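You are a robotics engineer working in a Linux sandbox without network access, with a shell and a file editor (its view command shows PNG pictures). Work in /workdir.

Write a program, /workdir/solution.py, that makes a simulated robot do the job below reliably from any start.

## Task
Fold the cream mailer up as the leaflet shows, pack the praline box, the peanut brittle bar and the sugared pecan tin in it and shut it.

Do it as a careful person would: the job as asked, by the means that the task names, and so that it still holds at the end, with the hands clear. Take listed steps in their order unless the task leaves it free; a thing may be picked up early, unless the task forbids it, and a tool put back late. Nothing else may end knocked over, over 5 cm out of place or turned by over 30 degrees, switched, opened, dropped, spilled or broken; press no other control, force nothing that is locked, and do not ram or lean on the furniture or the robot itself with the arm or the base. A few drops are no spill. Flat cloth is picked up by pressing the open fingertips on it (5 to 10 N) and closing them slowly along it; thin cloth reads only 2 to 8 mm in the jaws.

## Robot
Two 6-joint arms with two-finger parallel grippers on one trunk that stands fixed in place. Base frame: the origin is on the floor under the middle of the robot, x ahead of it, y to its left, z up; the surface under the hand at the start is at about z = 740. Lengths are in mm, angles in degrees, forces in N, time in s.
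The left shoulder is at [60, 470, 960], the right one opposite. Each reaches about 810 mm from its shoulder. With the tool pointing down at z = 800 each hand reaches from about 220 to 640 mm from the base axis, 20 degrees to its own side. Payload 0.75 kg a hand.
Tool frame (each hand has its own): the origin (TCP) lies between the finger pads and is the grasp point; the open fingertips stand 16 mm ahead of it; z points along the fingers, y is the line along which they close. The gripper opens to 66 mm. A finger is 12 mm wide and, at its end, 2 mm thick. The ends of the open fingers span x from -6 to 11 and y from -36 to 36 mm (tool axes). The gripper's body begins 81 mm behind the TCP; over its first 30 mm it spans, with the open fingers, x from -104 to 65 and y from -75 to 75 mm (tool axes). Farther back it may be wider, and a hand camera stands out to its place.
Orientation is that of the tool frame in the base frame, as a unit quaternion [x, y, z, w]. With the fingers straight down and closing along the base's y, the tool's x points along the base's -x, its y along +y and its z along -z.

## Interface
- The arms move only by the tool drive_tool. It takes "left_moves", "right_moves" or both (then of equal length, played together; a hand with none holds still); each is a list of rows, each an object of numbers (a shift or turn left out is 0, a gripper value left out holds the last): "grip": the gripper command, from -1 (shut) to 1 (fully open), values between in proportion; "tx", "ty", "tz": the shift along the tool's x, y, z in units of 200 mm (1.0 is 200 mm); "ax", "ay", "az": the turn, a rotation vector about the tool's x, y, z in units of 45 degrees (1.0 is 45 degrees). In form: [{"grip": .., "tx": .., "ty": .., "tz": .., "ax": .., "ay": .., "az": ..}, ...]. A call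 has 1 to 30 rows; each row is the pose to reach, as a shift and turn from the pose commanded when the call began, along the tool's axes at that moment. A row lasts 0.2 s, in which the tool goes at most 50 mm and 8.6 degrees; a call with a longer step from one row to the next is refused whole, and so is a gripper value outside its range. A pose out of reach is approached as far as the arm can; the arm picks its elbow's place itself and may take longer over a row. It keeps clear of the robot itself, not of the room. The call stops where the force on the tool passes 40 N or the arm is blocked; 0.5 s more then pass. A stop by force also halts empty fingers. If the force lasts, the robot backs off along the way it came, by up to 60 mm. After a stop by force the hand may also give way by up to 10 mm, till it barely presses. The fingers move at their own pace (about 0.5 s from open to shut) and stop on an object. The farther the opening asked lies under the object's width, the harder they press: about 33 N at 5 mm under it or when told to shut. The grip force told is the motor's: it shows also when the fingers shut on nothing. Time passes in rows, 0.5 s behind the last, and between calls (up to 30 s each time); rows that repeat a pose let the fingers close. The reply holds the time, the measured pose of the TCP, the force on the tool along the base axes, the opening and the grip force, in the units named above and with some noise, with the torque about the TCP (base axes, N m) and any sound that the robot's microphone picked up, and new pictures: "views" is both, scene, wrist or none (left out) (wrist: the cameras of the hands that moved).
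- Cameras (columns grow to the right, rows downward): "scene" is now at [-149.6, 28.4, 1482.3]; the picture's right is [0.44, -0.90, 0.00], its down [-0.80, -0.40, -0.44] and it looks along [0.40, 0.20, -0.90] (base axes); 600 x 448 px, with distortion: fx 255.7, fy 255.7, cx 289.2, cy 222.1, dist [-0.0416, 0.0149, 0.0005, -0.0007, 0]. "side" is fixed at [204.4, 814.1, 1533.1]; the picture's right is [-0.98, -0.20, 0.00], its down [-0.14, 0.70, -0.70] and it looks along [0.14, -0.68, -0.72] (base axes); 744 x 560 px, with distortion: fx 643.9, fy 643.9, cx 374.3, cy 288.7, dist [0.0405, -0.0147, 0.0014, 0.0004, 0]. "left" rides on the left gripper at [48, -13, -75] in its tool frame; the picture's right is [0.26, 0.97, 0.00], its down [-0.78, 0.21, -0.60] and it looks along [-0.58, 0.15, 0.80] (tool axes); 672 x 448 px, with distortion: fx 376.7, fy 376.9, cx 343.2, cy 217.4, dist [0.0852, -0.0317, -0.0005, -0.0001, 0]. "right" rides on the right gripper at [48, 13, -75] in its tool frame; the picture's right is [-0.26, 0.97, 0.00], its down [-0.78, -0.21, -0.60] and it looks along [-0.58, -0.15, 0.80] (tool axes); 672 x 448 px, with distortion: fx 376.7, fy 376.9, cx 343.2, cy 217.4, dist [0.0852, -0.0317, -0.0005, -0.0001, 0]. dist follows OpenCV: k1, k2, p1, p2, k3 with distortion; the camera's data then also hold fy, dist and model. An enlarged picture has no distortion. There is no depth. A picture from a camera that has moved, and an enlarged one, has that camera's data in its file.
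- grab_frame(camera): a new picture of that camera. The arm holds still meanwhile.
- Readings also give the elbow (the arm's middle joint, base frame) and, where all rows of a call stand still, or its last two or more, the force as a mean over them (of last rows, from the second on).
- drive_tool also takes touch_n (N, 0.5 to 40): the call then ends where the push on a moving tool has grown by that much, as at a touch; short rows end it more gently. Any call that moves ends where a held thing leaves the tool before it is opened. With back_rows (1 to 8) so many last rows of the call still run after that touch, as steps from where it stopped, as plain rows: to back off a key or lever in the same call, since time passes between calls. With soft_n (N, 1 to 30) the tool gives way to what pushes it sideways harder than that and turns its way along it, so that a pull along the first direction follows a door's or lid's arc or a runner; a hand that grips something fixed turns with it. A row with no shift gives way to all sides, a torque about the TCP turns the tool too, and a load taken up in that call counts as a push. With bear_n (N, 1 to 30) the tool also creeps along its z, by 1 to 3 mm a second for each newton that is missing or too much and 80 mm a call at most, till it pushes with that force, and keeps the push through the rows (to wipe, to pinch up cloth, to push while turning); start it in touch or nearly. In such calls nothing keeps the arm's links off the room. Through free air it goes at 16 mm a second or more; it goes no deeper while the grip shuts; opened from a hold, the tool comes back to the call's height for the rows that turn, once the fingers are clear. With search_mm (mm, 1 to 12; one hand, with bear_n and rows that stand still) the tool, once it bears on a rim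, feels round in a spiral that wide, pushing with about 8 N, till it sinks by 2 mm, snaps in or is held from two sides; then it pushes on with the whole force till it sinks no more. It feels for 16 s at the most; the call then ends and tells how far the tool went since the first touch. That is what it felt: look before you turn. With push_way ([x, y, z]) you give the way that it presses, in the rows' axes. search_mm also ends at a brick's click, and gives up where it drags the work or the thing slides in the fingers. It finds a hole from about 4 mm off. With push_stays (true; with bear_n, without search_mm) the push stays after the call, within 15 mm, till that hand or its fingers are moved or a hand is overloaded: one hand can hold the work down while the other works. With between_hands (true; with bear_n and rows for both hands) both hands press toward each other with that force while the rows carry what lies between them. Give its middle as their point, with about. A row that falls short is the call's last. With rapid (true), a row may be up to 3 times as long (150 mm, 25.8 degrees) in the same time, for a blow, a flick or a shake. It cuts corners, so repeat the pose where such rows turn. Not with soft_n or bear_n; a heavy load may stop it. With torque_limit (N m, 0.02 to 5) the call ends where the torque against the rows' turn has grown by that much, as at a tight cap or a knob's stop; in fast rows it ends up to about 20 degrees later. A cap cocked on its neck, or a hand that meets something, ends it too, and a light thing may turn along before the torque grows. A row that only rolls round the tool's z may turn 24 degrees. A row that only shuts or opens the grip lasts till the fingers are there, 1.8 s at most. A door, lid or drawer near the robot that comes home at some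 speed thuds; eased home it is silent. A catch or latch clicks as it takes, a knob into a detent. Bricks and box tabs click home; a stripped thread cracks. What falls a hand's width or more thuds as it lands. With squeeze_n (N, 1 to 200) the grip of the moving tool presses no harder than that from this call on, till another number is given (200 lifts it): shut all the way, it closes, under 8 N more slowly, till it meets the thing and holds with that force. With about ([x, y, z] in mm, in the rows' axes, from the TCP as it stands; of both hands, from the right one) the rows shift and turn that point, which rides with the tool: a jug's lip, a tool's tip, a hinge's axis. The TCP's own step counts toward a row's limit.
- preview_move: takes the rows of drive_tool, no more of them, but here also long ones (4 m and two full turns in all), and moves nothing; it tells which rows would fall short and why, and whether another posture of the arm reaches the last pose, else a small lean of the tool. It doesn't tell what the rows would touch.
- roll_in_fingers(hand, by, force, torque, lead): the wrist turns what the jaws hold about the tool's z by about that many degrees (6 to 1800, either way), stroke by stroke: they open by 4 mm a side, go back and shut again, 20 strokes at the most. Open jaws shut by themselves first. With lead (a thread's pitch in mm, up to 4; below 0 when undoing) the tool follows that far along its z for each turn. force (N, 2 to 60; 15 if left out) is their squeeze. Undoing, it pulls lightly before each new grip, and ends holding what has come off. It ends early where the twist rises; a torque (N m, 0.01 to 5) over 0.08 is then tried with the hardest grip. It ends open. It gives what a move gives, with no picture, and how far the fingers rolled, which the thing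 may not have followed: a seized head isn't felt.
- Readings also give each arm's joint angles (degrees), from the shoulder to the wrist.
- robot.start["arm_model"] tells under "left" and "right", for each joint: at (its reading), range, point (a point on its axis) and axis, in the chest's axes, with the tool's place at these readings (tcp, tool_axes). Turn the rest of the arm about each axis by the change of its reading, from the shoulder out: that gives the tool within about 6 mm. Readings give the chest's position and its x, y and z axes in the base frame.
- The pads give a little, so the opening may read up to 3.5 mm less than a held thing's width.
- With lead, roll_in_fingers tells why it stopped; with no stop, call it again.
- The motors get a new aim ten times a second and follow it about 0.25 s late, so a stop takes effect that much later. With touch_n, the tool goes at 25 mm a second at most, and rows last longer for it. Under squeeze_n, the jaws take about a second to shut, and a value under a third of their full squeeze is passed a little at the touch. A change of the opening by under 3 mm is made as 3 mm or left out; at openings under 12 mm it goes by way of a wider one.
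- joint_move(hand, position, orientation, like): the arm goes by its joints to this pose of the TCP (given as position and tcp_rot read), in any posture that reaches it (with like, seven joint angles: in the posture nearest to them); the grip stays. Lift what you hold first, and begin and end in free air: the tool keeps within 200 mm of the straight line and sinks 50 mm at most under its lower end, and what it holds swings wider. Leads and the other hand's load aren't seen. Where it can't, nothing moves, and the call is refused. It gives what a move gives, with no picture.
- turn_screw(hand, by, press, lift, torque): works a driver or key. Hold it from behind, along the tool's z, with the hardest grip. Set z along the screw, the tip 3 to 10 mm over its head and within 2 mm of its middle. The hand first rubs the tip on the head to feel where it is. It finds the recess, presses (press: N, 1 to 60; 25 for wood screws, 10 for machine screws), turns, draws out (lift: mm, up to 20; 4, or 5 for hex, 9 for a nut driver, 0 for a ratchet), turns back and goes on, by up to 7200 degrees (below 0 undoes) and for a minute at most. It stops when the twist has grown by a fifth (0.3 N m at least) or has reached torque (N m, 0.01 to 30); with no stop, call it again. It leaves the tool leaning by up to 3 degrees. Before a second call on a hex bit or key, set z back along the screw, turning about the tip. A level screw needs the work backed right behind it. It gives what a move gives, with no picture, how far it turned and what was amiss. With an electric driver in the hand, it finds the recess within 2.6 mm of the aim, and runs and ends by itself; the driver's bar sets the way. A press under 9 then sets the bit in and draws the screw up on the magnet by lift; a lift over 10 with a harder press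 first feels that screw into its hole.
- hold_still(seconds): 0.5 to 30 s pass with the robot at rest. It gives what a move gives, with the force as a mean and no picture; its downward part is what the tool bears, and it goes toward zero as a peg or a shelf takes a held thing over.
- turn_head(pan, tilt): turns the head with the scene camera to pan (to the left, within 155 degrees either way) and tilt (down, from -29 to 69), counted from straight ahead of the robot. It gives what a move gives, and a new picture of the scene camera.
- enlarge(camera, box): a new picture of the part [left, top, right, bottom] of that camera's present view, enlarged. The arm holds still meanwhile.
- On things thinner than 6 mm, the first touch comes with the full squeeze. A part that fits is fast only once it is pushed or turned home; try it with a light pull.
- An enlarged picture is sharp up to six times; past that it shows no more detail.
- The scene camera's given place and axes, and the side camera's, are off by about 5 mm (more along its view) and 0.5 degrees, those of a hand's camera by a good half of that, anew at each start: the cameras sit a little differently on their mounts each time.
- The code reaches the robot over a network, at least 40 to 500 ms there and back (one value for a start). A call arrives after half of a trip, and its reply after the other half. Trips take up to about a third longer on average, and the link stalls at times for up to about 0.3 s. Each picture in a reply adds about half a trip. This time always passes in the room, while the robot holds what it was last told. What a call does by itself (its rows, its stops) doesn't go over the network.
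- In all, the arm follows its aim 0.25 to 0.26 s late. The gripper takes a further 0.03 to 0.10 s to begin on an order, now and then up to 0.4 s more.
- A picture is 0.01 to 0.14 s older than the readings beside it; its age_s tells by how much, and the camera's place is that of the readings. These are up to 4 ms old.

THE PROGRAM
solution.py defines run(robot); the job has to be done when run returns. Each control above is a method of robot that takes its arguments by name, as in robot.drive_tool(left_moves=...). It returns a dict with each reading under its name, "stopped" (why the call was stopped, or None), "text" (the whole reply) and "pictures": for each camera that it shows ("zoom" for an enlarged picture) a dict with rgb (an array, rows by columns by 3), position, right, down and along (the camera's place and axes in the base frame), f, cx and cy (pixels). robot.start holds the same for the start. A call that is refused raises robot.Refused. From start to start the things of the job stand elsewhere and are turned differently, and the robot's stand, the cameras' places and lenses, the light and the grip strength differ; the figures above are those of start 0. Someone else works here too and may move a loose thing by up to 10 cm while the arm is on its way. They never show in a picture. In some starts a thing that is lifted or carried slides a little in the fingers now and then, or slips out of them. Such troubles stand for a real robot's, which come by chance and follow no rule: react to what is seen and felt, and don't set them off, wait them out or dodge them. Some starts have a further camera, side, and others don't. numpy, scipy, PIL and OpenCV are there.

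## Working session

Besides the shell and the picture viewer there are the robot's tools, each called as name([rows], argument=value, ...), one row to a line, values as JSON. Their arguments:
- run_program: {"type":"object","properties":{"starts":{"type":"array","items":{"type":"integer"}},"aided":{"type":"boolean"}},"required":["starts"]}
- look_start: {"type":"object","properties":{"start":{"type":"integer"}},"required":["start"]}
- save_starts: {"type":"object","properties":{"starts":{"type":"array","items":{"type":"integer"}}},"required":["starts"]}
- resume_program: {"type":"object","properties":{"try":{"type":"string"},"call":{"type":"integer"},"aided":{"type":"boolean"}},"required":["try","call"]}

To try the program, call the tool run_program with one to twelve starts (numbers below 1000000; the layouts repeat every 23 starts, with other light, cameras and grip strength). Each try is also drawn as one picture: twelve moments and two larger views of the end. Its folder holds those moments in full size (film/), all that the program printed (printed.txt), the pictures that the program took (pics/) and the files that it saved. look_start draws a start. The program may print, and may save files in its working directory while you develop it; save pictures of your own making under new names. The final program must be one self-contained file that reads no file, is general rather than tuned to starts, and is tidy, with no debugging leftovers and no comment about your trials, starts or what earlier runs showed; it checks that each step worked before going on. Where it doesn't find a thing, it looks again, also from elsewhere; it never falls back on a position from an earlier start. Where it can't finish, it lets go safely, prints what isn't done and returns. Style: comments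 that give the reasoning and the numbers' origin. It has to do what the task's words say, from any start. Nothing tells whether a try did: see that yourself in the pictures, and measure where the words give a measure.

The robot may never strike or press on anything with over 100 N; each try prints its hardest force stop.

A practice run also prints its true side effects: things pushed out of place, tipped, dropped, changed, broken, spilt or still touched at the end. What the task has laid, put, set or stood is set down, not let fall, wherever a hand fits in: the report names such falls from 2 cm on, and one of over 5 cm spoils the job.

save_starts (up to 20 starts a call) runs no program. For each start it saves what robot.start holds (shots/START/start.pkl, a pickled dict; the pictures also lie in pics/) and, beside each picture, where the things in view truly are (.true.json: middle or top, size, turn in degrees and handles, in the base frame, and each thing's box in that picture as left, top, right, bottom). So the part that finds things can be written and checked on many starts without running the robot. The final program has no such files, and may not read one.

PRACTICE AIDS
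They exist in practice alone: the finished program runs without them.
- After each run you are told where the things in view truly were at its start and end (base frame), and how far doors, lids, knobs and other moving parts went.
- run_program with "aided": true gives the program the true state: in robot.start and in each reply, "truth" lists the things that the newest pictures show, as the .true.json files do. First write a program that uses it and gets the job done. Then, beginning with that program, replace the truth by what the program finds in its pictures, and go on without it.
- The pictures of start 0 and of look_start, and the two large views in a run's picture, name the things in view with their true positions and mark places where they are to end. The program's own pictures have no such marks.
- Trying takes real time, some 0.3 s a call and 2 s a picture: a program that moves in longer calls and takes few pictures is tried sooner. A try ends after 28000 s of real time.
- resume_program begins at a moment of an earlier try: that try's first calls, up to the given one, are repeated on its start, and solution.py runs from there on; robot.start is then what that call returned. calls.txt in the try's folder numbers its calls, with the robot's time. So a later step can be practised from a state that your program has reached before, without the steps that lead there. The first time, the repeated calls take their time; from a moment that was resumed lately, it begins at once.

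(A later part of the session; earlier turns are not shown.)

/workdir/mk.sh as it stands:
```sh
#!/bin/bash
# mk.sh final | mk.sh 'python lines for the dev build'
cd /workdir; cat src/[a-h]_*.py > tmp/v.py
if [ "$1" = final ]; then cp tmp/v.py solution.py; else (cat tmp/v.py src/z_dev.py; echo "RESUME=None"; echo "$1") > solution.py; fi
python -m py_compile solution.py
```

```bash
cd /workdir && cat src/f_fold.py
```

```text
WALL_TOP = 66.0     # height of the folded box's walls


def rolled(hand, a):
    """A side flap's three creases when its inner wall has turned by `a` from flat.

    The outer wall stops square against the ears; of the two creases above it the nearer yields first.
    """
    roll = max(a - 90, 0)
    return {hand + " outer": min(a, 90), hand + " top": np.interp(roll, (0, 90, 120, 180), (0, 80, 100, 90)),
            hand + " inner": np.interp(roll, (0, 90, 120, 180), (0, 10, 20, 90))}


class Holder(Placer):
    """One hand holds the light mailer down while the other folds it."""

    holder = (None, None)       # the hand, and what it holds

    def enter(self, hand, way, height=110):
        """Takes up the posture beside the mailer, comes in at `height` and goes down to `way`."""
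        x, y, z = self.box.local(way.p)
        z = max(z, height)
        self.jump(hand, self.box.at(SIDE[hand] * 230, y, max(z + 20, 130)), way.R, self.arm[hand].joints(way.p, way.R))
        self.move(hand, Way(self.box.at(x, y, z), way.R, way.width, step=38, loose=True), way)

    def leave(self, hand, height=110, along=0):
        """Draws the hand back along its fingers, then up and out to its own side."""
        p, R = self.where(hand)
        back = p + 2 * Z - along * R[:, 2]
        up = np.r_[back[:2], max(back[2], TABLE + height)]
        out = [up[0], -SIDE[hand] * max(-SIDE[hand] * up[1], 230 - SIDE[hand] * self.box.origin[1]), max(up[2], TABLE + 110)]
        self.move(hand, Way(p + 2 * Z), Way(back), Way(up, step=38), Way(out, step=38, loose=True))
        self.park(hand)

    def release(self):
        (hand, what), self.holder = self.holder, (None, None)
        if what == "wall":
            self.move(hand, Way(self.where(hand)[0]), Way(width=30), Way(), Way())
            self.leave(hand, 100, 45)
        elif what:
            self.leave(hand, 120 if what == "top" else 40)

    def hold(self, hand, what):
        if self.holder == (hand, what):
            return
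        self.release()
        self.look()
        if what == "floor" and self.box.tipped:
            return self.bring_down()
        if what == "top" and "tuck" not in self.broken and not self.near(HOME, 3.5):
            self.hold(hand, "wall")
            self.release()
        before, self.holder = self.box, (hand, what)
        {"back": self.hold_back, "floor": self.hold_floor, "wall": self.hold_wall, "top": self.hold_top}[what](hand)
        self.look({"front": 89} if what == "wall" else None)
        if np.linalg.norm(self.box.origin - before.origin) > 25:
            raise Trouble("the mailer has moved")
        if what == "wall" and self.box.angles["back"] > 25 and not self.near(HOME, 1.5):
            self.slide_home(hand)

    def slide_home(self, hand):
        """By the pinched front wall. With the lid raised, the leaflet is no longer in the way."""
        p, R = self.where(hand)
        end = HOME.at(*self.box.local(p))
        self.move(hand, Way(p, push=-Z), Way(end, HOME.R @ self.box.R.T @ R, push=-Z, step=8), Way(push=-14 * Z))
        self.box = Mailer(HOME.origin, HOME.R, self.box.angles)
        self.look()

    def bring_down(self):
        """Lowers the raised floor by the front wall, held upright; the table thus breaks that wall's crease."""
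        self.hold("left", "wall")
        self.hold_floor("right")
        self.release()
        self.holder = ("right", "floor")
        self.look({"front": max(self.box.angles["front"] * 0.55, 45)})

    def hold_back(self, hand):
        """On the back wall as it lies flat. The crease next to the holder is the one that breaks."""
        s = SIDE[hand]
        self.enter(hand, self.way([s * 42, 69, CARD + 8], axes(leaning(s, 31, 18), rot_z(s * 12) @ X, -Y), 0), 50)
        self.press(hand, 24)

    def hold_floor(self, hand):
        """Near the back crease, out of the way of the front wall as that is bent over."""
        s = SIDE[hand]
        self.enter(hand, self.way([s * 20, 23, CARD + 8], axes(leaning(s, 28, 9), X, Y), 0), 130)
        self.press(hand, 24)

    def hold_wall(self, hand):
        """Pinches the front wall, sets it upright and bears down on it. This leaves the floor free."""
        s, tilt = SIDE[hand], self.box.tilt
        rest = tilt + self.box.angles["front"]
        # To face a wall that leans far out, the wrist has roll enough only with its camera outward.
        upright = axes(leaning(s, 20, 0), Y, -s * X) if rest > 66 else axes(leaning(s, 12, 0), Y, s * X)

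        def grip(a, tilt, r=36, width=None, force=0):
            """The wall at `a` to the table. Flatter than 60 the hand would come near the robot's stand."""
            R = rot((90 - max(a, 60)) * X) @ upright
            hinge = np.array([s * (32 + 0.36 * r), 44 - 88 * cos(tilt), CARD / 2 + 88 * sin(tilt)])
            return self.way(hinge + r * (sin(a) * Z - cos(a) * Y), R, width, -force * Z, step=8)

        self.enter(hand, grip(rest, tilt, 75, 40), 90 + tilt)
        self.move(hand, grip(rest, tilt), Way(width=0), Way(), Way())
        self.check_pinch(hand, "front wall")
        # A tuck flap that touches the leaflet would keep the lid from rising, so it is drawn away.
        self.box = self.box.moved(-10 * self.box.tipped * self.box.R[:, 1], 0).folded({"front": 89})
        self.move(hand, *[grip(rest + u * (89 - rest), (1 - u) * tilt, force=4 * u) for u in np.linspace(0.2, 1, 5)])
        self.move(hand, Way(self.where(hand)[0], push=-14 * Z))

    def hold_top(self, hand):
        """Two tips on a locked side wall's outer ridge, which takes a firm push and is clear of the lid."""
        s = SIDE[hand]
        self.enter(hand, self.way([s * 92, -15, WALL_TOP + 8], axes(leaning(s, 25, 0), Y, -s * X), 44), 100)
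        self.feel_down(hand)
        self.move(hand, Way(self.where(hand)[0], push=-26 * Z - 2 * s * self.box.R[:, 0]))

    def check_pinch(self, hand, what):
        if self.reading[hand + "_width"] > 12:
            raise Trouble(f"the {hand} hand did not get the {what} by its faces")


class Folder(Holder):
    """Folds the blank up into an open box.

    A crease is stiff till it is first broken and soft after. It then springs back to about 0.6
    of the farthest angle that it was held at, so each wall is bent over to its stop near 141.
    """

    def scoop(self, hand, hinge, inward, length, camera, angle):
        """Lifts a flat panel by friction at its edge, to `angle` about the crease through `hinge`.

        Gives the function for the finger's further way: tip(angle, radius).
        """

        def tip(a, r, **more):
            R = axes(sin(lean) * inward - cos(lean) * Z, inward, camera)
            return self.finger_way(hinge + r * (sin(a) * Z - cos(a) * inward), R, 66, inward, **more)

        def lift(*angles):
            # Along the panel enough push for friction; across it what breaks the crease, 0.28 N m.
            fading = ((20, 60), (6.5, 2)) if abs(inward[1]) > 0.5 else ((8, 25), (6.5, 3.5))
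            for a in angles:
                chord, across = cos(a) * inward - sin(a) * Z, sin(a) * inward + cos(a) * Z
                push = np.interp(a, *fading) * chord + min(a / 15, 1, 22 / a) * 280 / length * across
                yield tip(a, length, step=1.2 + a / 6, push=push)

        # Leaning by over 20 degrees the finger rides over the edge, by under 10 it slips off.
        for lean in (15, 14, 13, 12, 11):
            start = tip(0, length + 6)
            if self.stand_gap(start.p, start.R) > 13:
                break
        self.enter(hand, Way(start.p + 9 * Z, start.R, 66), 50)
        if depth_in(self.table, self.box.at(*(hinge - (length + 6) * inward))) > 2:
            self.feel_down(hand)
            self.arm[hand].shift[2] -= np.clip(self.where(hand)[0][2] - start.p[2], -2, 2)
        nudge = np.degrees(7 / length)
        for again in (False, True):
            self.move(hand, tip(0, length + 4, push=-2 * Z, step=3), tip(0, length, push=-2 * Z, step=2),
                      Way(push=self.box.R @ (7.5 * inward - 3 * Z)))
            if not again:
                # The crease's friction keeps a first small lift, so the second try gets under the edge.
                self.move(hand, *lift(nudge / 4, nudge / 2, nudge))
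                self.move(hand, tip(nudge / 4, length, push=3 * inward, step=2), tip(nudge / 4, length + 5, step=3))
        self.move(hand, *lift(*[a for a in (1, 2, 4, 6, 9, 12, 16, 20, 25, 30, 35, 40, 50, 60, 70, 80) if a <= angle]))
        return tip

    def crease_back(self):
        """Floor and front wall are lifted as one, which breaks the back crease."""
        self.hold("right", "back")
        tip = self.scoop("left", np.array([-15, 44, 0]), Y, 150.3, -X, 80)
        self.pause(10)
        self.move("left", *[tip(a, 150.3, step=14) for a in (70, 60, 50, 44)], tip(40, 170))
        self.release()
        self.leave("left", 150)
        self.look({"back": 40})

    def fold_front(self):
        self.hold("right", "floor")
        hinge, rest = np.array([-24, -44, CARD / 2]), self.box.angles["front"]

        def tip(a, off=0, force=1.0):
            """A finger 14 mm behind the wall's edge; it leans aside as it nears the holder."""
            lean = np.interp(a, (50, 70, 110), (15, 25, 15))
            R = axes(leaning(-1, np.interp(a, (60, 110), (6, 20)), -lean), Y, -X)
            along, across = sin(a) * Z - cos(a) * Y, sin(a) * Y + cos(a) * Z
            slant = max(90 - lean - a, 0)
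            p = hinge + 62.3 * along - CARD / 2 * across - 14 * (cos(slant) * along + sin(slant) * across) - off * Y
            push = force * np.clip(a - rest, 0, a / 2) / 10 * (across - np.interp(a, (90, 125), (0.7, 0)) * along)
            return self.finger_way(p, R, np.interp(a, (90, 120), (66, 40)), Y, step=7, push=push)

        self.enter("left", tip(rest, 8), 90)
        self.move("left", tip(rest, 1), *[tip(a) for a in (*range(40, 131, 10), 137, 142) if a > rest + 3])
        self.pause(10)
        self.move("left", *[tip(a, force=(a - 85) / 56) for a in (130, 115, 100, 85)], tip(70, force=0))
        self.leave("left")
        self.look({"front": 85})

    def fold_back(self):
        """The lid, pinched from the side, is the lever; the table takes the push."""
        if self.box.angles["back"] < 60:
            self.hold("right", "floor")
        rest, flat = self.box.angles["back"], Mailer([0, 0, 0], np.eye(3))

        def grip(a, off=0, width=None, force=0.0, facing=0):
            p = flat.folded({"back": a}).on("lid", -62 - off, 171, CARD / 2)
            R = rot(max(a, facing) * X) @ axes(sin(65) * X - cos(65) * Y, Z, Y)
            return self.way(p, R, width, -force * np.interp(a, (50, 90, 143), (1, 3, 5)) * Z, step=12)

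        # While the lid is low the hand keeps steeper than it, to stay off the table.
        self.enter("left", grip(rest + 4, 88, 66, facing=68))
        self.move("left", grip(rest + 3, 0, 66, facing=68), grip(max(rest, 44), 0, 50, facing=58),
                  grip(max(rest, 49), 0, 25), Way(width=0), Way(), Way(), Way())
        self.check_pinch("left", "lid")
        self.release()
        self.move("left", *[grip(a, force=1) for a in (*range(60, 131, 10), 137, 143) if a > rest])
        self.pause(10)
        self.move("left", *[grip(a, force=(a - 85) / 56) for a in (130, 115, 100, 85)])
        self.move("left", Way(width=50), Way(), Way(), grip(85, 95))
        self.leave("left")
        self.look({"back": 82})

    def fold_ear(self, hand, wall):
        s, name, end = SIDE[hand], f"{hand} {wall} ear", 1 if wall == "back" else -1
        self.hold(OTHER[hand], "wall")

        def tip(a, force=3, off=0, out=0):
            """The shut fingers, low on the ear's outside, so that the wall takes little of the push."""
            swing = np.interp(a, (0, 150), (10, -15))
            R = self.box.R @ axes([-s * sin(51) * cos(swing), -end * sin(51) * sin(swing), -cos(51)], X, -Y)
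            A, t = self.box.folded({name: a, wall: np.interp(a, (0, 90), (self.box.angles[wall], 90))}).frames()[name]
            across, deep = A[:, 2], self.box.R[:, 1]
            off += 5.5 * abs(across @ R[:, 0]) + 2 * abs(across @ R[:, 1])      # half the tip's size
            # Past square, a push toward the wall would bend that outward for good.
            push = force * (across - np.interp(a, (80, 120), (0, 1)) * (across @ deep) * deep)
            # Farther out the gripper's low end has to pass over the sweets.
            return Way(A @ [s * (119.8 + out), end * (66 + out / 4), 0] + t - off * across, R, 0, push, step=7)

        rest = self.box.angles[name]
        self.enter(hand, tip(rest, 0, 10, 45), 90)
        self.move(hand, tip(rest, 0, 8), *[tip(a) for a in (*range(0, 136, 15), 145) if a >= rest - 3])
        self.pause(5)
        self.move(hand, *[tip(a, 0) for a in (130, 110, 90, 70)], self.way([s * 165, 0, 36]))
        self.leave(hand, 40)
        self.look({name: 84})

    def crease_side(self, hand):
        s = SIDE[hand]
        self.hold(OTHER[hand], "wall")
        tip = self.scoop(hand, np.array([s * 93.3, -22, 0]), -s * X, 129, Y, 40)
        self.move(hand, *[tip(a, 129, step=12) for a in (30, 20, 14)], tip(12, 142))
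        self.leave(hand)
        self.look(rolled(hand, 14))

    def roll_of(self, hand):
        return sum(self.box.angles[name] for name in rolled(hand, 0))

    def side_axes(self, hand, lean, back):
        """Leaning, the wrist runs out of roll, so the hand is turned a little as well. Also gives the way inward."""
        s = SIDE[hand]
        R = self.box.R @ axes(leaning(s, lean, back), rot_z(-s * 0.6 * lean) @ X, Y)
        return R, R[:, 1] * np.sign(R[:, 1] @ self.box.R @ (-s * X))

    def side_way(self, hand, a, leading, off=0, force=1):
        """A finger 15 mm behind the side flap's free edge: the one nearer the middle if `leading`."""
        s = SIDE[hand]
        R, inward = self.side_axes(hand, np.interp(a, (100, 180), (20, 0)), np.interp(a, (40, 100), (0, -8)))
        A, t = self.box.folded(rolled(hand, a)).frames()[hand + " inner"]
        face = unit(R[:, 2] - 0.42 * leading * inward)      # a finger's back slopes by 0.42
        down = face if face @ A[:, 2] < 0 and a < 120 else -s * A[:, 0]
        p = A @ [s * 222, -18, 0] + t + 15 * down - (off + 2 * leading * (a < 180)) * inward
        # At the end the other finger stays on the outer wall.
        width = 66 if a < 195 else 97 - s * self.box.local(p)[0]
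        push = (np.interp(a, (10, 90, 100, 130, 180, 270), (0.5, 1.2, 3, 2, 2.5, 4)) * A[:, 2]
                - s * np.interp(a, (45, 70, 150, 180, 200), (2.5, 0, 0, -1.5, 0)) * A[:, 0])
        return Way(p + (-1 if leading else 1) * width / 2 * inward, R, width, force * push, step=8)

    def curled_way(self, hand, a, off=0):
        """The same for a flap that has been rolled and has sprung out, and is too limp to be dragged.

        One finger keeps the inner wall just above the ears; the other, lower by the hand's lean, raises the outer.
        """
        s, (rest, _, inner) = SIDE[hand], map(self.box.angles.get, rolled(hand, 0))
        R, inward = self.side_axes(hand, np.interp(a, (195, 240), (29, 0)), -8)
        outer = max(rest, np.interp(a, (166, 170, 178, 195), (50, 60, 72, 90)) * (a > 166))
        inner = max(inner, rolled(hand, a)[hand + " inner"])
        box = self.box.folded(dict(zip(rolled(hand, 0), (outer, a - outer - inner, inner))))
        p = box.on(hand + " inner", s * 210, -21, -off)
        gap = (p - box.on(hand + " outer", s * 156, -18, 0)) @ inward
        width = min(gap + np.interp(a, (164, 166), (20, 1)), 66)
        return Way(p - width / 2 * inward, R, width, step=5)

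    def raise_side(self, hand):
        """With the trailing finger, as the leading one does not get under so low a flap."""
        self.hold(OTHER[hand], "wall")
        rest = self.box.angles[hand + " outer"]
        self.enter(hand, self.side_way(hand, rest, False, 14, 0), 60)
        self.move(hand, self.side_way(hand, rest, False, 1, 0),
                  *[self.side_way(hand, a, False) for a in (rest, 16, 20, 25, *range(30, 111, 10)) if a >= rest])
        self.pause(5)
        self.move(hand, *[self.side_way(hand, a, False, 0, 0) for a in (90, 75, 60, 45)], self.side_way(hand, 40, False, 8, 0))
        self.leave(hand, 135)
        self.look(rolled(hand, 50))

    def roll_side(self, hand):
        """Rolls the flap over the ears and locks its tab in the floor's slot, which is heard as a click."""
        self.hold(OTHER[hand], "wall")
        rest, clicks, stood = self.roll_of(hand), self.clicks, self.side_stands(hand)
        last = [self.side_way(hand, a, True) for a in range(240, 271, 10)]
        if stood:
            ways = [self.way([SIDE[hand] * 88, -18, z], self.box.R.T @ last[-1].R, 36) for z in (80, 30)]
        elif rest < 100:
            angles = (rest, 45, 52, *range(60, 121, 10), 135, 150, 165, *range(180, 231, 10))
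            ways = [self.side_way(hand, rest, True, off, 0) for off in (14, 1)]
            ways += [self.side_way(hand, a, True) for a in angles if a >= rest] + last
        else:
            rest = min(rest, 164)
            angles = (*range(114, 165, 10), 166, 166, 168, *range(170, 231, 4))
            ways = [self.curled_way(hand, rest, off) for off in (16, 3)]
            ways += [self.curled_way(hand, a) for a in angles if a >= rest] + last
        self.enter(hand, ways[0], 135)
        self.move(hand, *ways[1:])
        self.wipe_down(hand, clicks)
        if self.clicks == clicks:
            self.press_ridge(hand, clicks)
        self.leave(hand)
        self.look(rolled(hand, 270))
        # Without a click the tab may merely be jammed on the floor, so such a wall is worked once more.
        if self.side_stands(hand) and (self.clicks > clicks or stood):
            self.locked.update({"front": 89, hand + " front ear": 90, hand + " back ear": 90,
                                hand + " outer": 90, hand + " top": 82, hand + " inner": 98})

    def side_stands(self, hand):
        return self.roll_of(hand) > 245 and self.box.angles[hand + " outer"] > 82

    def wipe_down(self, hand, clicks):
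        """Pinches the double wall, which sets the tab over its slot, and pushes down in an ever lighter pinch.

        The outer finger then begins to slide, while the inner one takes its wall along.
        """
        out = SIDE[hand] * self.box.R[:, 0]
        self.move(hand, Way(self.where(hand)[0], width=0, push=3 * out), *[Way(push=3 * out)] * 3)
        p = self.where(hand)[0]
        for squeeze, force in ((14, 30), (9, 32), (6, 36), (7, 46), (4, 46), (2.5, 46)):
            self.move(hand, *[Way(p, push=2 * out - force * Z)] * 5, squeeze_n=squeeze)
            if self.clicks > clicks or self.where(hand)[0][2] < p[2] - 12:
                break
        self.move(hand, Way(self.where(hand)[0]))
        self.move(hand, Way(width=30), Way(), Way(), squeeze_n=200)

    def press_ridge(self, hand, clicks):
        """Presses a tab home that is only partly in. The tips' long side lies aslant, to find the narrow ridge."""
        (x, y, _), R = self.box.local(self.where(hand)[0]), self.box.R.T @ self.arm[hand].aim[1]
        self.move(hand, self.way([x, y, WALL_TOP + 12]))
        for inward, force in ((3, 18), (5, 28), (1.5, 36)):
            ridge = [x - SIDE[hand] * inward, y, WALL_TOP + 9]
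            self.move(hand, self.way(ridge, rot_z(SIDE[hand] * 35) @ R, 0), Way(), Way())
            self.press(hand, force)
            self.lift_off(8, hand)
            if self.clicks > clicks:
                break
```

```bash
cd /workdir && cat src/g_shut.py src/h_run.py src/z_dev.py
```

```text
class Shutter(Folder):
    """Packs the open box and shuts it."""

    def lean_back(self):
        """The gripper is wider than the box is deep, so back wall and lid have to lean out of its way."""
        self.hold("left", "top")
        R = self.box.R @ axes(leaning(1, 30, -25), Y, -X)

        def tip(a, off=0):
            return Way(self.box.folded({"back": a}).on("tuck", 10, 232, CARD + 4 + off), R, 0, step=14)

        self.enter("right", tip(90, 10), 200)
        self.move("right", *[tip(a) for a in (80, 70, 60)], Way(), Way(), tip(80, 10))
        self.leave("right")
        self.look({"back": 64})

    def seat(self):
        """Where the next item's foot belongs: in the middle, as the wings and the tuck flap hang along the walls.

        The fingers' backs need more room, the deeper they go; the leaning back wall gives it.
        """
        return np.array([0, 7 if self.packed else 12, CARD + ITEM_HEIGHT * len(self.packed)])

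    def inside(self, name):
        """Looks where the item lies in the box, on those packed before; None if it does not."""
        view = self.look()
        # The front wall hides a part of the floor.
        view.dark |= view.covered(block((-93, 93), (-44, -41), (0, 60)) @ self.box.R.T + self.box.origin)
        centre, yaw, _ = find_item(view, name, self.box.origin - 130, self.box.origin + 130, TABLE + self.seat()[2])
        place, rim = self.box.local(centre), np.c_[item_outline(name, yaw), np.zeros(len(item_outline(name)))]
        top = centre + ITEM_HEIGHT * Z + np.linspace(0.1, 0.9, 9)[:, None, None] * np.vstack([rim, (rim + np.roll(rim, 1, 0)) / 2])
        return place if coloured(view, name, top).mean() > 0.15 and abs(place[0]) < 75 and abs(place[1]) < 50 else None

    def pack(self, name):
        self.release()
        place = self.inside(name)
        if place is None:
            self.put_in(name)
            place = self.inside(name)
        for _ in range(3):
            if place is None:
                raise Trouble(f"the {name} is not in the box")
            # Farther off it would be in the way of a wing or of the tuck flap.
            if abs(place[0]) < 14 and place[1] > self.seat()[1] - 9:
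                self.packed.append(name)
                return
            self.shove(place)
            place = self.inside(name)

    def put_in(self, name):
        self.take(name)
        hand, s, (_, y, foot) = self.carried.hand, SIDE[self.carried.hand], self.seat()
        p, held = self.arm[hand].aim
        R = self.box.R @ reaching(-s * X, np.degrees(np.arccos(-held[2, 2])))

        def at(x, z):
            return self.box.at(x, y, z) - R @ self.carried.offset

        beside = at(s * 210, 30)
        # On the way there the wrist must roll the way round that keeps off its stop.
        rolls = [bearing(q - shoulder(hand)) + wrap(bearing(-A[:, 0]) - bearing(q - shoulder(hand))) for q, A in ((p, held), (beside, R))]
        self.move(hand, Way((p + beside) / 2, rot_z((rolls[1] - rolls[0]) / 2) @ held), Way(beside, R))
        self.look()
        self.check_load()
        if self.load_slid():
            # The pads hold only its upper 12 mm, so it gets a new grip before it goes over the wall.
            self.set_on_table()
            if not self.grip(hand, name):
                raise Trouble(f"the {name} could not be gripped again")
        R = self.box.R @ reaching(-s * X, np.degrees(np.arccos(-held[2, 2])))
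        self.move(hand, Way(at(s * 175, 82), R), Way(at(0, 82)))
        self.set_down(at(0, foot))
        self.move(hand, self.way([0, y, 80], step=12), self.way([0, 0, 100]))
        self.leave(hand)

    def shove(self, place):
        """Slides an item that lies off its seat there, with a fingertip on it."""
        hand = "right" if place[0] > 0 else "left"
        self.hold(OTHER[hand], "top")
        R, shift = axes(leaning(SIDE[hand], 12, 0), Y, -SIDE[hand] * X), self.box.R @ (self.seat() - place)
        # The shut fingers are a wedge, which has to clear the walls. An item that fell may lie aslant.
        self.enter(hand, self.way([*np.clip(place[:2], (-55, -16), (55, 20)), WALL_TOP + 6], R, 0))
        self.feel_down(hand, depths=[4] * 15)
        p = self.where(hand)[0]
        self.move(hand, Way(p, push=-4 * Z), Way(p + shift, push=2 * unit(shift) - 4 * Z, step=5))
        self.leave(hand)
        self.release()

    def crease_tuck(self):
        """Twists the flap in a pinch, and so brings the back wall upright.

        Its spring against the front wall is all that holds the lid shut, so it is bent to 100 only.
        """
        self.hold("left", "top")
        rest, bent = self.box.angles["back"], self.box.angles["tuck"]

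        def grip(a, back, off=0, width=None):
            A, t = self.box.folded({"back": back, "tuck": a}).frames()["tuck"]
            z = -sin(80) * X - cos(80) * Y
            return Way(A @ (np.array([42, 218, CARD / 2]) - off * z) + t, A @ axes(z, Z, Y), width, step=14)

        self.enter("right", grip(bent, rest, 60, 50), 170)
        self.move("right", grip(bent, rest), Way(width=0), Way(), Way())
        self.check_pinch("right", "tuck flap")
        self.move("right", *[grip(a, np.interp(a - bent, (0, 40), (rest, 92))) for a in (10, 20, 30, 45, 60, 75, 90, 100) if a > bent])
        self.pause(3)
        self.move("right", *[grip(a, 90) for a in (90, 78, 66)], Way(width=30), Way(), grip(60, 90, 60))
        self.leave("right", 160)
        self.look({"back": 89, "tuck": 56})
        if self.box.angles["back"] > 80:
            self.locked["back"] = 90     # its ears are now caught in the side walls

    def crease_wing(self, hand):
        """By a twist, as a push hard enough to break the crease would turn the box round."""
        s, name = SIDE[hand], hand + " wing"
        self.hold(OTHER[hand], "top")
        rest, z = self.box.angles[name], -s * cos(55) * X - sin(55) * Y

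        def grip(a, off=0, width=None):
            A, t = self.box.folded({name: a}).frames()[name]
            return Way(A @ (np.array([s * 102, 148, CARD / 2]) - off * z) + t, A @ axes(z, Z, -Y), width, step=14)

        self.enter(hand, grip(rest, 50, 40), 160)
        self.move(hand, grip(rest), Way(width=0), Way(), Way())
        self.check_pinch(hand, "wing")
        self.move(hand, *[grip(a) for a in (10, 20, 30, 45, 58) if a > rest], Way())
        self.move(hand, grip(45), grip(34), Way(width=24), Way(), grip(30, 50))
        self.leave(hand, 150)
        self.look({name: 28})

    def fold_wing(self, hand):
        """Pinches the wing flat on the lid. It then stays past square and clears the side wall."""
        s, name = SIDE[hand], hand + " wing"
        self.hold(OTHER[hand], "top")

        def tip(a, off=0, out=0, force=0):
            """One finger on the wing's outside; the other closes in on the lid's back."""
            frames = self.box.folded({name: a}).frames()
            (A, t), (L, lid) = frames[name], frames["lid"]
            p = A @ [s * (122 + out), 154, -off - np.interp(a, (0, 25, 90, 180), (7, 2, 1.5, 0))] + t
            width = 66 if a <= 90 else min(66, (p - lid) @ L[:, 2] + np.interp(a, (90, 130, 175), (22, 4, 0)))
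            push = force * (A[:, 2] - 0.6 * (a < 50) * s * A[:, 0] - 0.5 * (a < 130) * L[:, 1])
            return Way(p - width / 2 * L[:, 2], L @ axes(-s * cos(15) * X - sin(15) * Y, Z, -Y), width, push, step=8)

        rest = self.box.angles[name]
        self.enter(hand, tip(rest - 10, 8, 45), 150)
        self.move(hand, tip(rest - 10, 4), *[tip(a, force=np.interp(a, (40, 90, 130, 150), (1, 2.5, 3, 0)))
                                             for a in (rest, *range(45, 136, 15), 145, 155, 165, 172) if a >= rest])
        self.move(hand, Way(width=0), Way(), Way(), squeeze_n=12)
        self.pause(4)
        self.move(hand, *[tip(a) for a in (160, 145, 130, 115, 100)], tip(90, 30), squeeze_n=200)
        self.leave(hand, 130)
        self.look({name: 102})

    def crease_lid(self):
        self.hold("right", "top")
        R = self.box.R @ axes(leaning(-1, 35, 0), Y, -X)

        def tip(a, off=0, force=0):
            A, t = self.box.folded({"lid": a}).frames()["lid"]
            p = A @ [20, 174, -off - np.interp(a, (0, 24, 48), (14, 8, 1))] + t
            return Way(p, R, 0, force * (A[:, 2] - 0.5 * (a < 40) * A[:, 1]), step=8)

        self.enter("left", tip(0, 12), 215)
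        self.move("left", tip(0), *[tip(a, force=np.interp(a, (16, 32), (5, 2))) for a in range(8, 65, 8)])
        self.pause(3)
        self.move("left", *[tip(a) for a in (52, 40, 30)])
        self.leave("left", 180)
        self.look({"lid": 33})

    def tuck_in(self):
        """One finger on the lid and one on the tuck flap bend the flap under and steer it behind the wall."""
        self.hold("right", "top")
        along = self.box.R[:, 0]

        def facing(y):
            down = np.cross(y, along)
            return axes(cos(16) * down + sin(16) * along, y, -along), down

        def span(lid, tuck, up=0, off=0, on_lid=0, on_tuck=0):
            frames = self.box.folded({"lid": lid, "tuck": tuck}).frames()
            (L, l), (T, t) = frames["lid"], frames["tuck"]
            a, b = L @ [0, 165, -off] + l, T @ [0, 227, 0] + t
            R, down = facing(unit(a - b))
            return Way((a + b) / 2 - (up + 1.4) * down, R, np.linalg.norm(a - b), on_lid * L[:, 2] + on_tuck * T[:, 2], step=5)

        def push(lid, width=66, up=0, force=4):
            """The rear finger alone; the front one opens away from the wall."""
            L, l = self.box.folded({"lid": lid}).frames()["lid"]
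            y = self.box.R @ rot(np.interp(lid, (62, 80), (24, 0)) * X) @ Y
            R, down = facing(y)
            return Way(L @ [0, 165, 0] + l - width / 2 * y - (up + 1.4) * down, R, width, force * L[:, 2], step=5)

        lid, tuck = self.box.angles["lid"], self.box.angles["tuck"]
        if lid > 56 and self.box.local(self.box.on("tuck", 0, 247, 0))[1] > -46:
            self.enter("left", push(lid - 4, up=15, force=0), 140)       # the flap is in already
        else:
            self.enter("left", span(38, tuck, 25, 3), 0)
            self.move("left", span(38, tuck, 8, 3))
            # The flap stops on the wings at 115; its edge then passes 10 mm behind the front wall.
            for stage in ([span(40, tuck, 0, 3, 0, 1), span(41, max(tuck, 68), 0, 3, 0, 3), span(42, 80, 0, 3, 0, 4)],
                          [span(42, 92, 0, 3, 0, 5), span(42, 104, 0, 2, 0, 6), span(43, 116, 0, 0, 1, 7)],
                          [span(50, 116, 0, 0, 2.5, 7), span(56, 116, 0, 0, 3, 7), span(62, 115, 0, 0, 3, 7)]):
                self.move("left", *stage, Way(push=stage[-1].push))
            self.move("left", push(62, 46), push(62, 56), push(64))
        for a in (72, 82, 93):
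            self.move("left", push(a - 5), push(a))
            if self.where("left")[0][2] - self.arm["left"].aim[0][2] > 9:
                break       # something is in the lid's way, and is not to be forced
        else:
            self.pause(10)
        self.move("left", push(a - 7, force=0), push(a - 7, up=40, force=0))
        self.leave("left", 130)
        self.look({"lid": 90, "tuck": 90})


# ------------------------------------------------------------------ the job

class Job(Shutter):

    def begin(self):
        for hand in HANDS:
            self.park(hand)
        self.face_table()
        self.look_flat()
        for hand in HANDS:
            self.learn_mount(hand)
        self.calibrate()

    def stages(self):
        """Lists of steps in the leaflet's order: what to do, how, and how to tell that it is done."""

        def past(name, angle):
            return lambda: self.box.angles[name] > angle

        def side(hand, angle):
            return lambda: self.roll_of(hand) > angle

        def laid():
            return self.goal is not None and (self.near(self.goal, 3) or max(self.box.angles.values()) > 12)

        yield [("find the mailer", self.begin, (), lambda: self.scene_error.any())]
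        yield [("lay the blank straight", self.place, (), laid),
               ("crease the back wall", self.crease_back, (), past("back", 25)),
               ("crease the front wall", self.bring_down, (), past("front", 25)),
               ("fold the front wall up", self.fold_front, (), past("front", 70)),
               ("fold the back wall up", self.fold_back, (), past("back", 65))]
        yield [(f"fold the {hand} {wall} ear in", self.fold_ear, (hand, wall), past(f"{hand} {wall} ear", 65))
               for hand in HANDS for wall in ("back", "front")]
        for hand in HANDS[::-1]:
            yield [(f"crease the {hand} side", self.crease_side, (hand,), side(hand, 7)),
                   (f"raise the {hand} side", self.raise_side, (hand,), side(hand, 38)),
                   (f"lock the {hand} side", self.roll_side, (hand,), lambda: hand + " inner" in self.locked)]
        for name in ITEMS:
            yield [("lean the lid back", self.lean_back, (), lambda: self.box.angles["back"] < 68),
                   (f"pack the {name}", self.pack, (name,), lambda: name in self.packed)]
        yield [("fold the tuck flap", self.crease_tuck, (), lambda: self.box.angles["tuck"] > 40 and "back" in self.locked)]
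        for hand in HANDS[::-1]:
            yield [(f"crease the {hand} wing", self.crease_wing, (hand,), past(hand + " wing", 15)),
                   (f"fold the {hand} wing", self.fold_wing, (hand,), past(hand + " wing", 92))]
        yield [("crease the lid", self.crease_lid, (), past("lid", 20)),
               ("shut the lid", self.tuck_in, (), past("lid", 85)),
               ("let go", self.let_go, (), lambda: all(map(self.parked, HANDS)))]

    def let_go(self):
        self.release()
        for hand in HANDS:
            self.park(hand)
        self.look({"lid": 90})

    def complete(self, steps):
        """Goes on with the first of the steps that is not done, so one that comes undone is repeated."""
        tries = dict.fromkeys((step[0] for step in steps), 0)
        while left := [step for step in steps if not step[3]()]:
            what, action, arguments, _ = left[0]
            tries[what] += 1
            if tries[what] > 5:
                raise Trouble(f"could not {what}")
            self.attempt(what, action, arguments)

    def attempt(self, what, action, arguments):
        """After a trouble the hands are cleared, and the mailer is measured anew."""
        try:
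            action(*arguments)
        except Trouble as trouble:
            print(f"Trying to {what}: {trouble}")
            self.retreat()
            if self.goal is not None:
                with suppress(Trouble):
                    self.look({name: self.box.angles[name] for name in self.broken if name not in self.locked})

    def retreat(self):
        """Sets down what is carried, lets go and parks both hands, the holder last."""
        if self.carried:
            with suppress(Trouble):
                self.put_down()
        self.carried = None
        for hand in sorted(HANDS, key=lambda hand: hand == self.holder[0]):
            if not self.parked(hand):
                with suppress(Trouble):
                    self.move(hand, Way(self.where(hand)[0], width=min(self.reading[hand + "_width"] + 12, 66)), Way(), Way(), squeeze_n=200)
                    self.leave(hand, 110, 40)
            # Where that way is barred, straight up and then by the joints.
            if not self.parked(hand):
                with suppress(Trouble):
                    self.move(hand, Way(self.where(hand)[0] + 90 * Z, loose=True))
                with suppress(Trouble):
                    self.park(hand)
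        self.holder = (None, None)

    def work(self):
        try:
            for steps in self.stages():
                self.complete(steps)
            print("The mailer is folded, packed and shut.")
        except Trouble as trouble:
            self.retreat()
            print(f"Not done: {trouble}, nor what comes after it. Packed: {', '.join(self.packed) or 'nothing'}.")


def run(robot):
    Job(robot).work()


# ================= dev layer
import pickle,os,sys,time,glob,traceback
DRY=os.environ.get('DRY')
np.set_printoptions(precision=1,suppress=True,linewidth=200)
LOG=open('log.txt','w'); LOOKS_F=open('looks.pkl','wb'); HAND_F=open('hand.pkl','wb')
def log(*a): print(*a,file=LOG,flush=True)
def myname(n): return n[13:].replace('lid wing','wing').replace('wall top','top').replace(' wall','').replace(' flap','')
def short(n): return ''.join(w[0] for w in n.replace('wing','W').replace('top','T').replace('tuck','K').replace('lid','D').split())
KNOWN={}
def pivot(n):
    P=PANELS[n]; y={'front ear':-76.1,'back ear':76.4,'wing':147.9}.get(n.split(' ',1)[-1],P[1][1]); return P[1][0],y,1.5
def true_mailer(T,known=KNOWN):
    ms=[t for t in T if t['name']=='cream mailer']; parts={myname(t['name']):t for t in T if 'now' in t}
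    known.update({n:t['now'] for n,t in parts.items()})
    if not ms: return None
    m=ms[0]; hid=[]
    for n in parts:
        k=PANELS[n][0]
        while k!='floor':
            if k not in parts and k not in hid: hid.append(k)
            k=PANELS[k][0]
    mk=lambda x:Mailer(x[:3],rot_z(x[3])@rot([x[4],x[5],0]),{**known,**dict(zip(hid,x[6:]))})
    def res(x):
        b=mk(x); F=b.frames(); o=[b.at(0,0,1.5)-m['centre'],[wrap(x[3]-m['yaw']),np.hypot(x[4],x[5])-m['tilt']],[.003*(v-known.get(k,0)) for k,v in zip(hid,x[6:])]]
        for n,t in parts.items(): o+=[F[n][0]@pivot(n)+F[n][1]-t['pivot'],60*(F[n][0]@PANELS[n][2]-t['axis'])]
        return np.concatenate(o)
    x=least_squares(res,[*m['centre'],m['yaw'],-m['tilt']-.01,0.01,*[known.get(k,0) for k in hid]],loss='soft_l1').x
    if m['tilt']<.6 and abs(x[2]-740)<1.5: x[2]=740; x[4:6]=0
    x[6:]=wrap(x[6:]-60)+60; known.update(zip(hid,x[6:]))
    return mk(x)
def floor_down(b):
    R=rot_z(b.yaw); return Mailer(np.r_[(b.at(0,44,1.5)-R@[0,44,1.5])[:2],740],R,b.angles,np.degrees(np.arcsin(-b.R[2,1]))>10)
class Count:
    def __init__(s,robot): s._r=robot; s.n=0; s.start=robot.start; s.Refused=robot.Refused; s.last={}; s.pos={}
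    def __getattr__(s,name):
        def f(**k):
            s.n+=1; r=getattr(s._r,name)(**k)
            if name=='preview_move': return r
            o=[]
            for l in r['text'].split('\n'):
                if any(w in l for w in ('sound','heard','click','thud')): o.append(l)
            if r.get('stopped'): o.append('STOP '+r['stopped'][:60])
            for t in r.get('truth',[]):
                if 'now' in t:
                    n=short(myname(t['name'])); KNOWN[myname(t['name'])]=t['now']
                    if abs(t['now']-s.last.get(n,0))>2: s.last[n]=t['now']; o.append(f"{n}={t['now']:.0f}")
                elif t['name'] in ITEMS or t['name']=='cream mailer':
                    v=np.r_[t['centre'],t['yaw'],t['tilt']]; n=t['name'].split()[-1]
                    if abs(v-s.pos.get(n,0)).max()>1: s.pos[n]=v; o.append(f"{n}{np.round(v-[0,0,740,0,0]).astype(int)}".replace('  ',' '))
            s.note+=' '+' '.join(o) if o else ''
            return r
        return f
class Dev(Job):
    TRUE=False; STOP=None; states={}
    def call(s,name,**k):
        r=Job.call(s,name,**k)
        if s.robot.note and name not in('drive_tool','preview_move'): log(f'  #{s.robot.n} {name[:5]}',s.robot.note); s.robot.note=''
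        return r
    def move_both(s,ways,**k):
        try: Job.move_both(s,ways,**k)
        finally:
            o=[]
            for h in ways:
                p,R=s.where(h); b=s.box or Mailer([0,0,0],np.eye(3)); f=lambda v:','.join(f'{x:.0f}' for x in v)
                o.append(f"{h[0].upper()} {f(b.local(p))} e{f((p-s.arm[h].aim[0])@b.R)} w{s.reading[h+'_width']:.0f}")
            fr=sys._getframe(1); fr=fr.f_back if fr.f_code.co_name=='move' else fr
            if s.robot.note or fr.f_code.co_name not in('enter','leave','lift_off') or max(abs(s.where(h)[0]-s.arm[h].aim[0]).max() for h in ways)>3: log(f'  #{s.robot.n} {fr.f_code.co_name}',*o,'|'+s.robot.note)
            s.robot.note=''
    def enlarged(s,*a):
        s.view=Job.enlarged(s,*a); return s.view
    def look(s,expected=None):
        prior=s.box; t0=time.process_time(); expected=expected or {}
        try: return Job.look(s,expected)
        finally:
            T=s.reading.get('truth'); b=true_mailer(T) if T else None; b=b and Mailer(s.G[0]@b.origin+s.G[1],s.G[0]@b.R,b.angles); pic=s.reading['pictures']['zoom']
            rec=dict(n=s.robot.n,step=s.step,pic={**pic,'rgb':cv2.imencode('.png',pic['rgb'])[1]},camera=s.view.camera,prior=prior.__dict__,seen=s.box.__dict__,locked=dict(s.locked),expected=expected,holder=s.holder,packed=list(s.packed),leaflet=s.leaflet,
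                hands={h:(*s.where(h),s.reading[h+'_width']) for h in HANDS},true=b and (b.origin,b.R,b.angles),truth=T)
            pickle.dump(rec,LOOKS_F); LOOKS_F.flush(); f,n=evidence(s.view,s.box)
            o=f'  #{s.robot.n} SEE q{f/max(n,1):.2f} {s.box.origin[:2]} {s.box.yaw:.1f} '+'tipped '*int(s.box.tipped)+' '.join(f'{short(n)}{v:.0f}' for n,v in s.box.angles.items() if n in expected and len(expected)<5 or abs(v-prior.angles[n])>3)
            if b:
                c=floor_down(b); o+=f' ERR {(s.box.origin-c.origin)[:2]} {wrap(s.box.yaw-c.yaw):.1f} '+' '.join(f'{short(n)}{v-c.angles[n]:+.0f}' for n,v in s.box.angles.items() if abs(v-c.angles[n])>4 and n not in s.locked)
                if s.TRUE: s.box=c
            log(o,f'({time.process_time()-t0:.0f}s)')
    def calibrate(s):
        Job.calibrate(s); T=s.reading.get('truth'); b=true_mailer(T) if T else None
        if b: G=s.box.R@b.R.T; s.G=(G,s.box.origin-G@b.origin)
        log('CAL',s.arm['left'].zero,s.arm['right'].zero,s.scene_error,b and ((s.box.origin-b.origin)[:2],round(wrap(s.box.yaw-b.yaw),1)))
    def complete(s,steps):
        s.stage+=1
        if s.stage>=s.first: Job.complete(s,steps)
    def attempt(s,what,step,arguments):
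        s.step=what; log(f"== #{s.robot.n} t{s.reading['t']:.0f} {what}")
        st={'goal':s.goal and s.goal.__dict__}|{k:v for k,v in s.__dict__.items() if k not in('robot','reading','arm','box','scene','view','hv','first','count','goal')}
        s.states[s.robot.n]=pickle.dumps((st,{h:a.__dict__ for h,a in s.arm.items()},s.box and s.box.__dict__,getattr(s,'scene',None) and {k:v for k,v in s.scene.__dict__.items() if k not in('rgb','light','dark','tones','clear')},KNOWN,{k:v for k,v in s.reading.items() if k not in('pictures','arm_model')}))
        pickle.dump(s.states,open('states.pkl','wb'))
        if what==s.STOP: raise KeyboardInterrupt
        s.count[what]=s.count.get(what,0)+1
        if s.count[what]>1: print('again:',what,f'#{s.robot.n}')
        if s.count[what]>s.TRIES: raise KeyboardInterrupt
        def logged(*a):
            try: step(*a)
            except Trouble as t: log('TROUBLE',t); raise
        Job.attempt(s,what,logged,arguments)
    def item_true(s,name):
        t=[t for t in s.reading.get('truth',[]) if t['name']==name]
        return s.G[0]@t[0]['centre']+s.G[1]-8*Z if t else np.full(3,np.nan)
    def hand_view(s,hand,picture=None):
        v=Job.hand_view(s,hand,picture); s.hv=v
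        if s.table is not None: pickle.dump(dict(n=s.robot.n,step=s.step,hand=hand,rgb=cv2.imencode('.jpg',s.reading['pictures'][hand]['rgb'])[1],pic={k:x for k,x in s.reading['pictures'][hand].items() if k!='rgb'},camera=v.camera,where=s.where(hand),by=sys._getframe(1).f_code.co_name),HAND_F); HAND_F.flush()
        return v
    def grip(s,hand,name):
        ok=Job.grip(s,hand,name); c=s.carried
        p,R=s.where(hand); log(f'  #{s.robot.n} GRIP',ok,c and (c.offset,c.end,'true off',s.item_true(name)-p-R@c.offset)); return ok
    def load_slid(s):
        r=Job.load_slid(s); c=s.carried; p,R=s.where(c.hand); now=np.flatnonzero(coloured(s.hv,c.name,p+c.grid@R.T).mean(1)>.25).max(initial=0)
        log(f'  #{s.robot.n} SLID',r,c.end,now,'true off',s.item_true(c.name)-p-R@c.offset); return r
    def inside(s,name):
        r=Job.inside(s,name)
        if r is not None: log(f'  #{s.robot.n} INSIDE',r,'true',s.box.local(s.item_true(name)))
        return r
    G=(np.eye(3),np.zeros(3)); stage=-1; first=0; TRIES=4; count={}
def run(robot):
    g=Dev(Count(robot)); g.robot.note=''; t0=time.time()
    if RESUME:
        cands=[(r,n,pickle.loads(pickle.load(open(f'/workdir/runs/{r}/states.pkl','rb'))[n])) for r,n in (RESUME if isinstance(RESUME,list) else [RESUME])]
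        cands=[c for c in cands if os.path.basename(os.getcwd()).split('start')[1].split('_')[0]==c[0].split('start')[1].split('_')[0]] or cands
        r_,n_,(st,arms,box,scene,kn,rd)=min(cands,key=lambda c:abs(c[2][5]['t']-robot.start.get('t',c[2][5]['t']))); log('RESUMED',r_,n_)
        g.__dict__.update(st); g.goal=g.goal and Mailer(**g.goal); g.box=box and Mailer(**box); KNOWN.update(kn); g.robot.n=n_; g.first=g.stage; g.stage=-1; g.reading={**rd,**robot.start}
        g.scene=View.__new__(View); g.scene.__dict__.update(scene)
        for h in HANDS: g.arm[h].__dict__.update(arms[h])
    try: g.work()
    except KeyboardInterrupt: print('stopped at',g.step)
    except Exception: print(traceback.format_exc()[-700:])
    finally:
        log(f"END t{g.reading['t']:.0f} real {time.time()-t0:.0f}")
```

```bash
cd /workdir && ./mk.sh 'Dev.TRIES=3' && cat dry.py && timeout 500 python dry.py | tail -40; nproc; free -g
```

```text
"""kinematic dry run of the folding steps: reach, stand and hand-hand gaps for several work places"""
import sys,pickle,os,itertools; sys.path.insert(0,'/workdir/tmp'); os.chdir('/workdir/tmp')
exec(open('/workdir/tmp/v.py').read())
def short(n): return ''.join(w[0] for w in n.replace('wing','W').replace('top','T').replace('tuck','K').replace('lid','D').split())
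exec(open('/workdir/src/chk.py').read())
np.set_printoptions(precision=0,suppress=True,linewidth=200)
class R0:
    start=pickle.load(open('/workdir/shots/4/start.pkl','rb')); Refused=KeyError
class Dry(Job):
    def where(s,h): return s.arm[h].aim
    def call(s,*a,**k): pass
    def look(s,e=None): s.broken|=set(e or {}); s.box=s.box.folded(e or {},s.box.tipped or e=={'back':40})
    def begin(s):
        for h in HANDS: s.park(h)
    def place(s): pass
    def check_pinch(s,*a): pass
    def check_load(s): pass
    def inside(s,n): s.k=getattr(s,'k',0)+1; return [s.seat(),None,s.seat()+[30*(-1)**s.k,-20,0]][s.k%3]
    def load_slid(s): return False
    def feel_down(s,*hs,depths=None):
        for h in hs: s.move(h,Way(s.arm[h].aim[0]-(53-16*len(s.packed) if depths else 8)*Z))
    def take(s,name):
        c,yaw={'p':([400,-330,740],30),'e':([350,330,740],100),'u':([450,300,740],0)}['p' if 'pral' in name else 'e' if 'pean' in name else 'u']; c=np.array(c,float)
        h='left' if c[1]>0 else 'right'; p,R=s.grasp(h,name,c,yaw); s.jump(h,p+30*Z,R); s.carried=Load(h,name,R.T@(c-p),None,0)
    def note(s,k,v): s.w[k]=min(s.w.get(k,999),v)
    def jump(s,h,p,R,like=None):
        a=s.arm[h]; a.q=a.joints(np.array(p,float),R,like,True); a.sent=a.command(a.q,0*a.q,0*Z); s.note('jump',joint_room(a.q)+3); joint_room(a.q)<0 and print('jump',h,p,a.q); s.note('stand',s.stand_gap(*a.sent)-4)
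    def move_both(s,ways,**k):
        for h,w in ways.items():
            a=s.arm[h]; rows=a.plan(w)
            for r in rows:
                s.note('room',joint_room(np.r_[r[0][:5],0])); s.note('stand',s.stand_gap(*r[4])-4); s.note('leaflet',s.leaflet_gap(HAND_BODY@r[4][1].T+r[4][0]))
            if OTHERS and not s.parked(OTHER[h]):
                o=s.arm[OTHER[h]]; tree=cKDTree(np.vstack(list(hand_parts(o.width).values()))@o.aim[1].T+o.aim[0])
                names=[k for k,v in hand_parts(o.width).items() for _ in v]
                for r in rows[::3]:
                    for k,v in hand_parts(r[3]).items():
                        d,i=tree.query(v@r[4][1].T+r[4][0])
                        if d.min()-4<s.w.get('other',999): s.why=(k,names[i[d.argmin()]],s.box.local(r[4][0]))
                        s.note('other',d.min()-4)
            a.q,a.lead,a.push,a.width,a.sent=rows[-1]
    def attempt(s,what,step,arguments,done):
        s.w={}
        try: step(*arguments)
        except Trouble as t: print('   ',what,t); s.holder=(None,None); [s.park(h) for h in HANDS]; s.box=s.box.folded(GOOD[what]); return
        GOOD.setdefault(what,s.box.angles); bad={k:round(v) for k,v in s.w.items() if v<{'room':1.5,'jump':3,'stand':7,'other':12,'leaflet':0}[k]}
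        if bad: print('   ',what,bad,s.why if 'other' in bad else '')
GOOD={}; OTHERS=len(sys.argv)<2
import collections; GOOD=collections.defaultdict(dict)
for cx,cy,yaw,foot,z in eval(sys.argv[1]) if len(sys.argv)>1 else [(373,0,-90,627,0)]:
    print(cx,cy,yaw,z); g=Dry(R0); g.box=Mailer([cx,cy,740],rot_z(yaw)); g.table=np.array([[180,-700],[900,-700],[900,700],[180,700.]]); g.leaflet=np.array([[foot,-170],[900,-170],[900,170],[foot,170.]])
    for h in HANDS: g.arm[h].zero=z*np.array([0,1,0,3,0,5.])
    for sts in g.stages():
        for st in sts: g.attempt(*st)
373 0 -90 0
    crease the front wall {'other': 12} ('dummy', 'dummy', array([17., 22., 88.]))
    fold the front wall up {'other': 7} ('f+1', 'rail', array([-15.,  -9.,  84.]))
2
               total        used        free      shared  buff/cache   available
Mem:               3           0           3           0           0           3
Swap:              0           0           0
```

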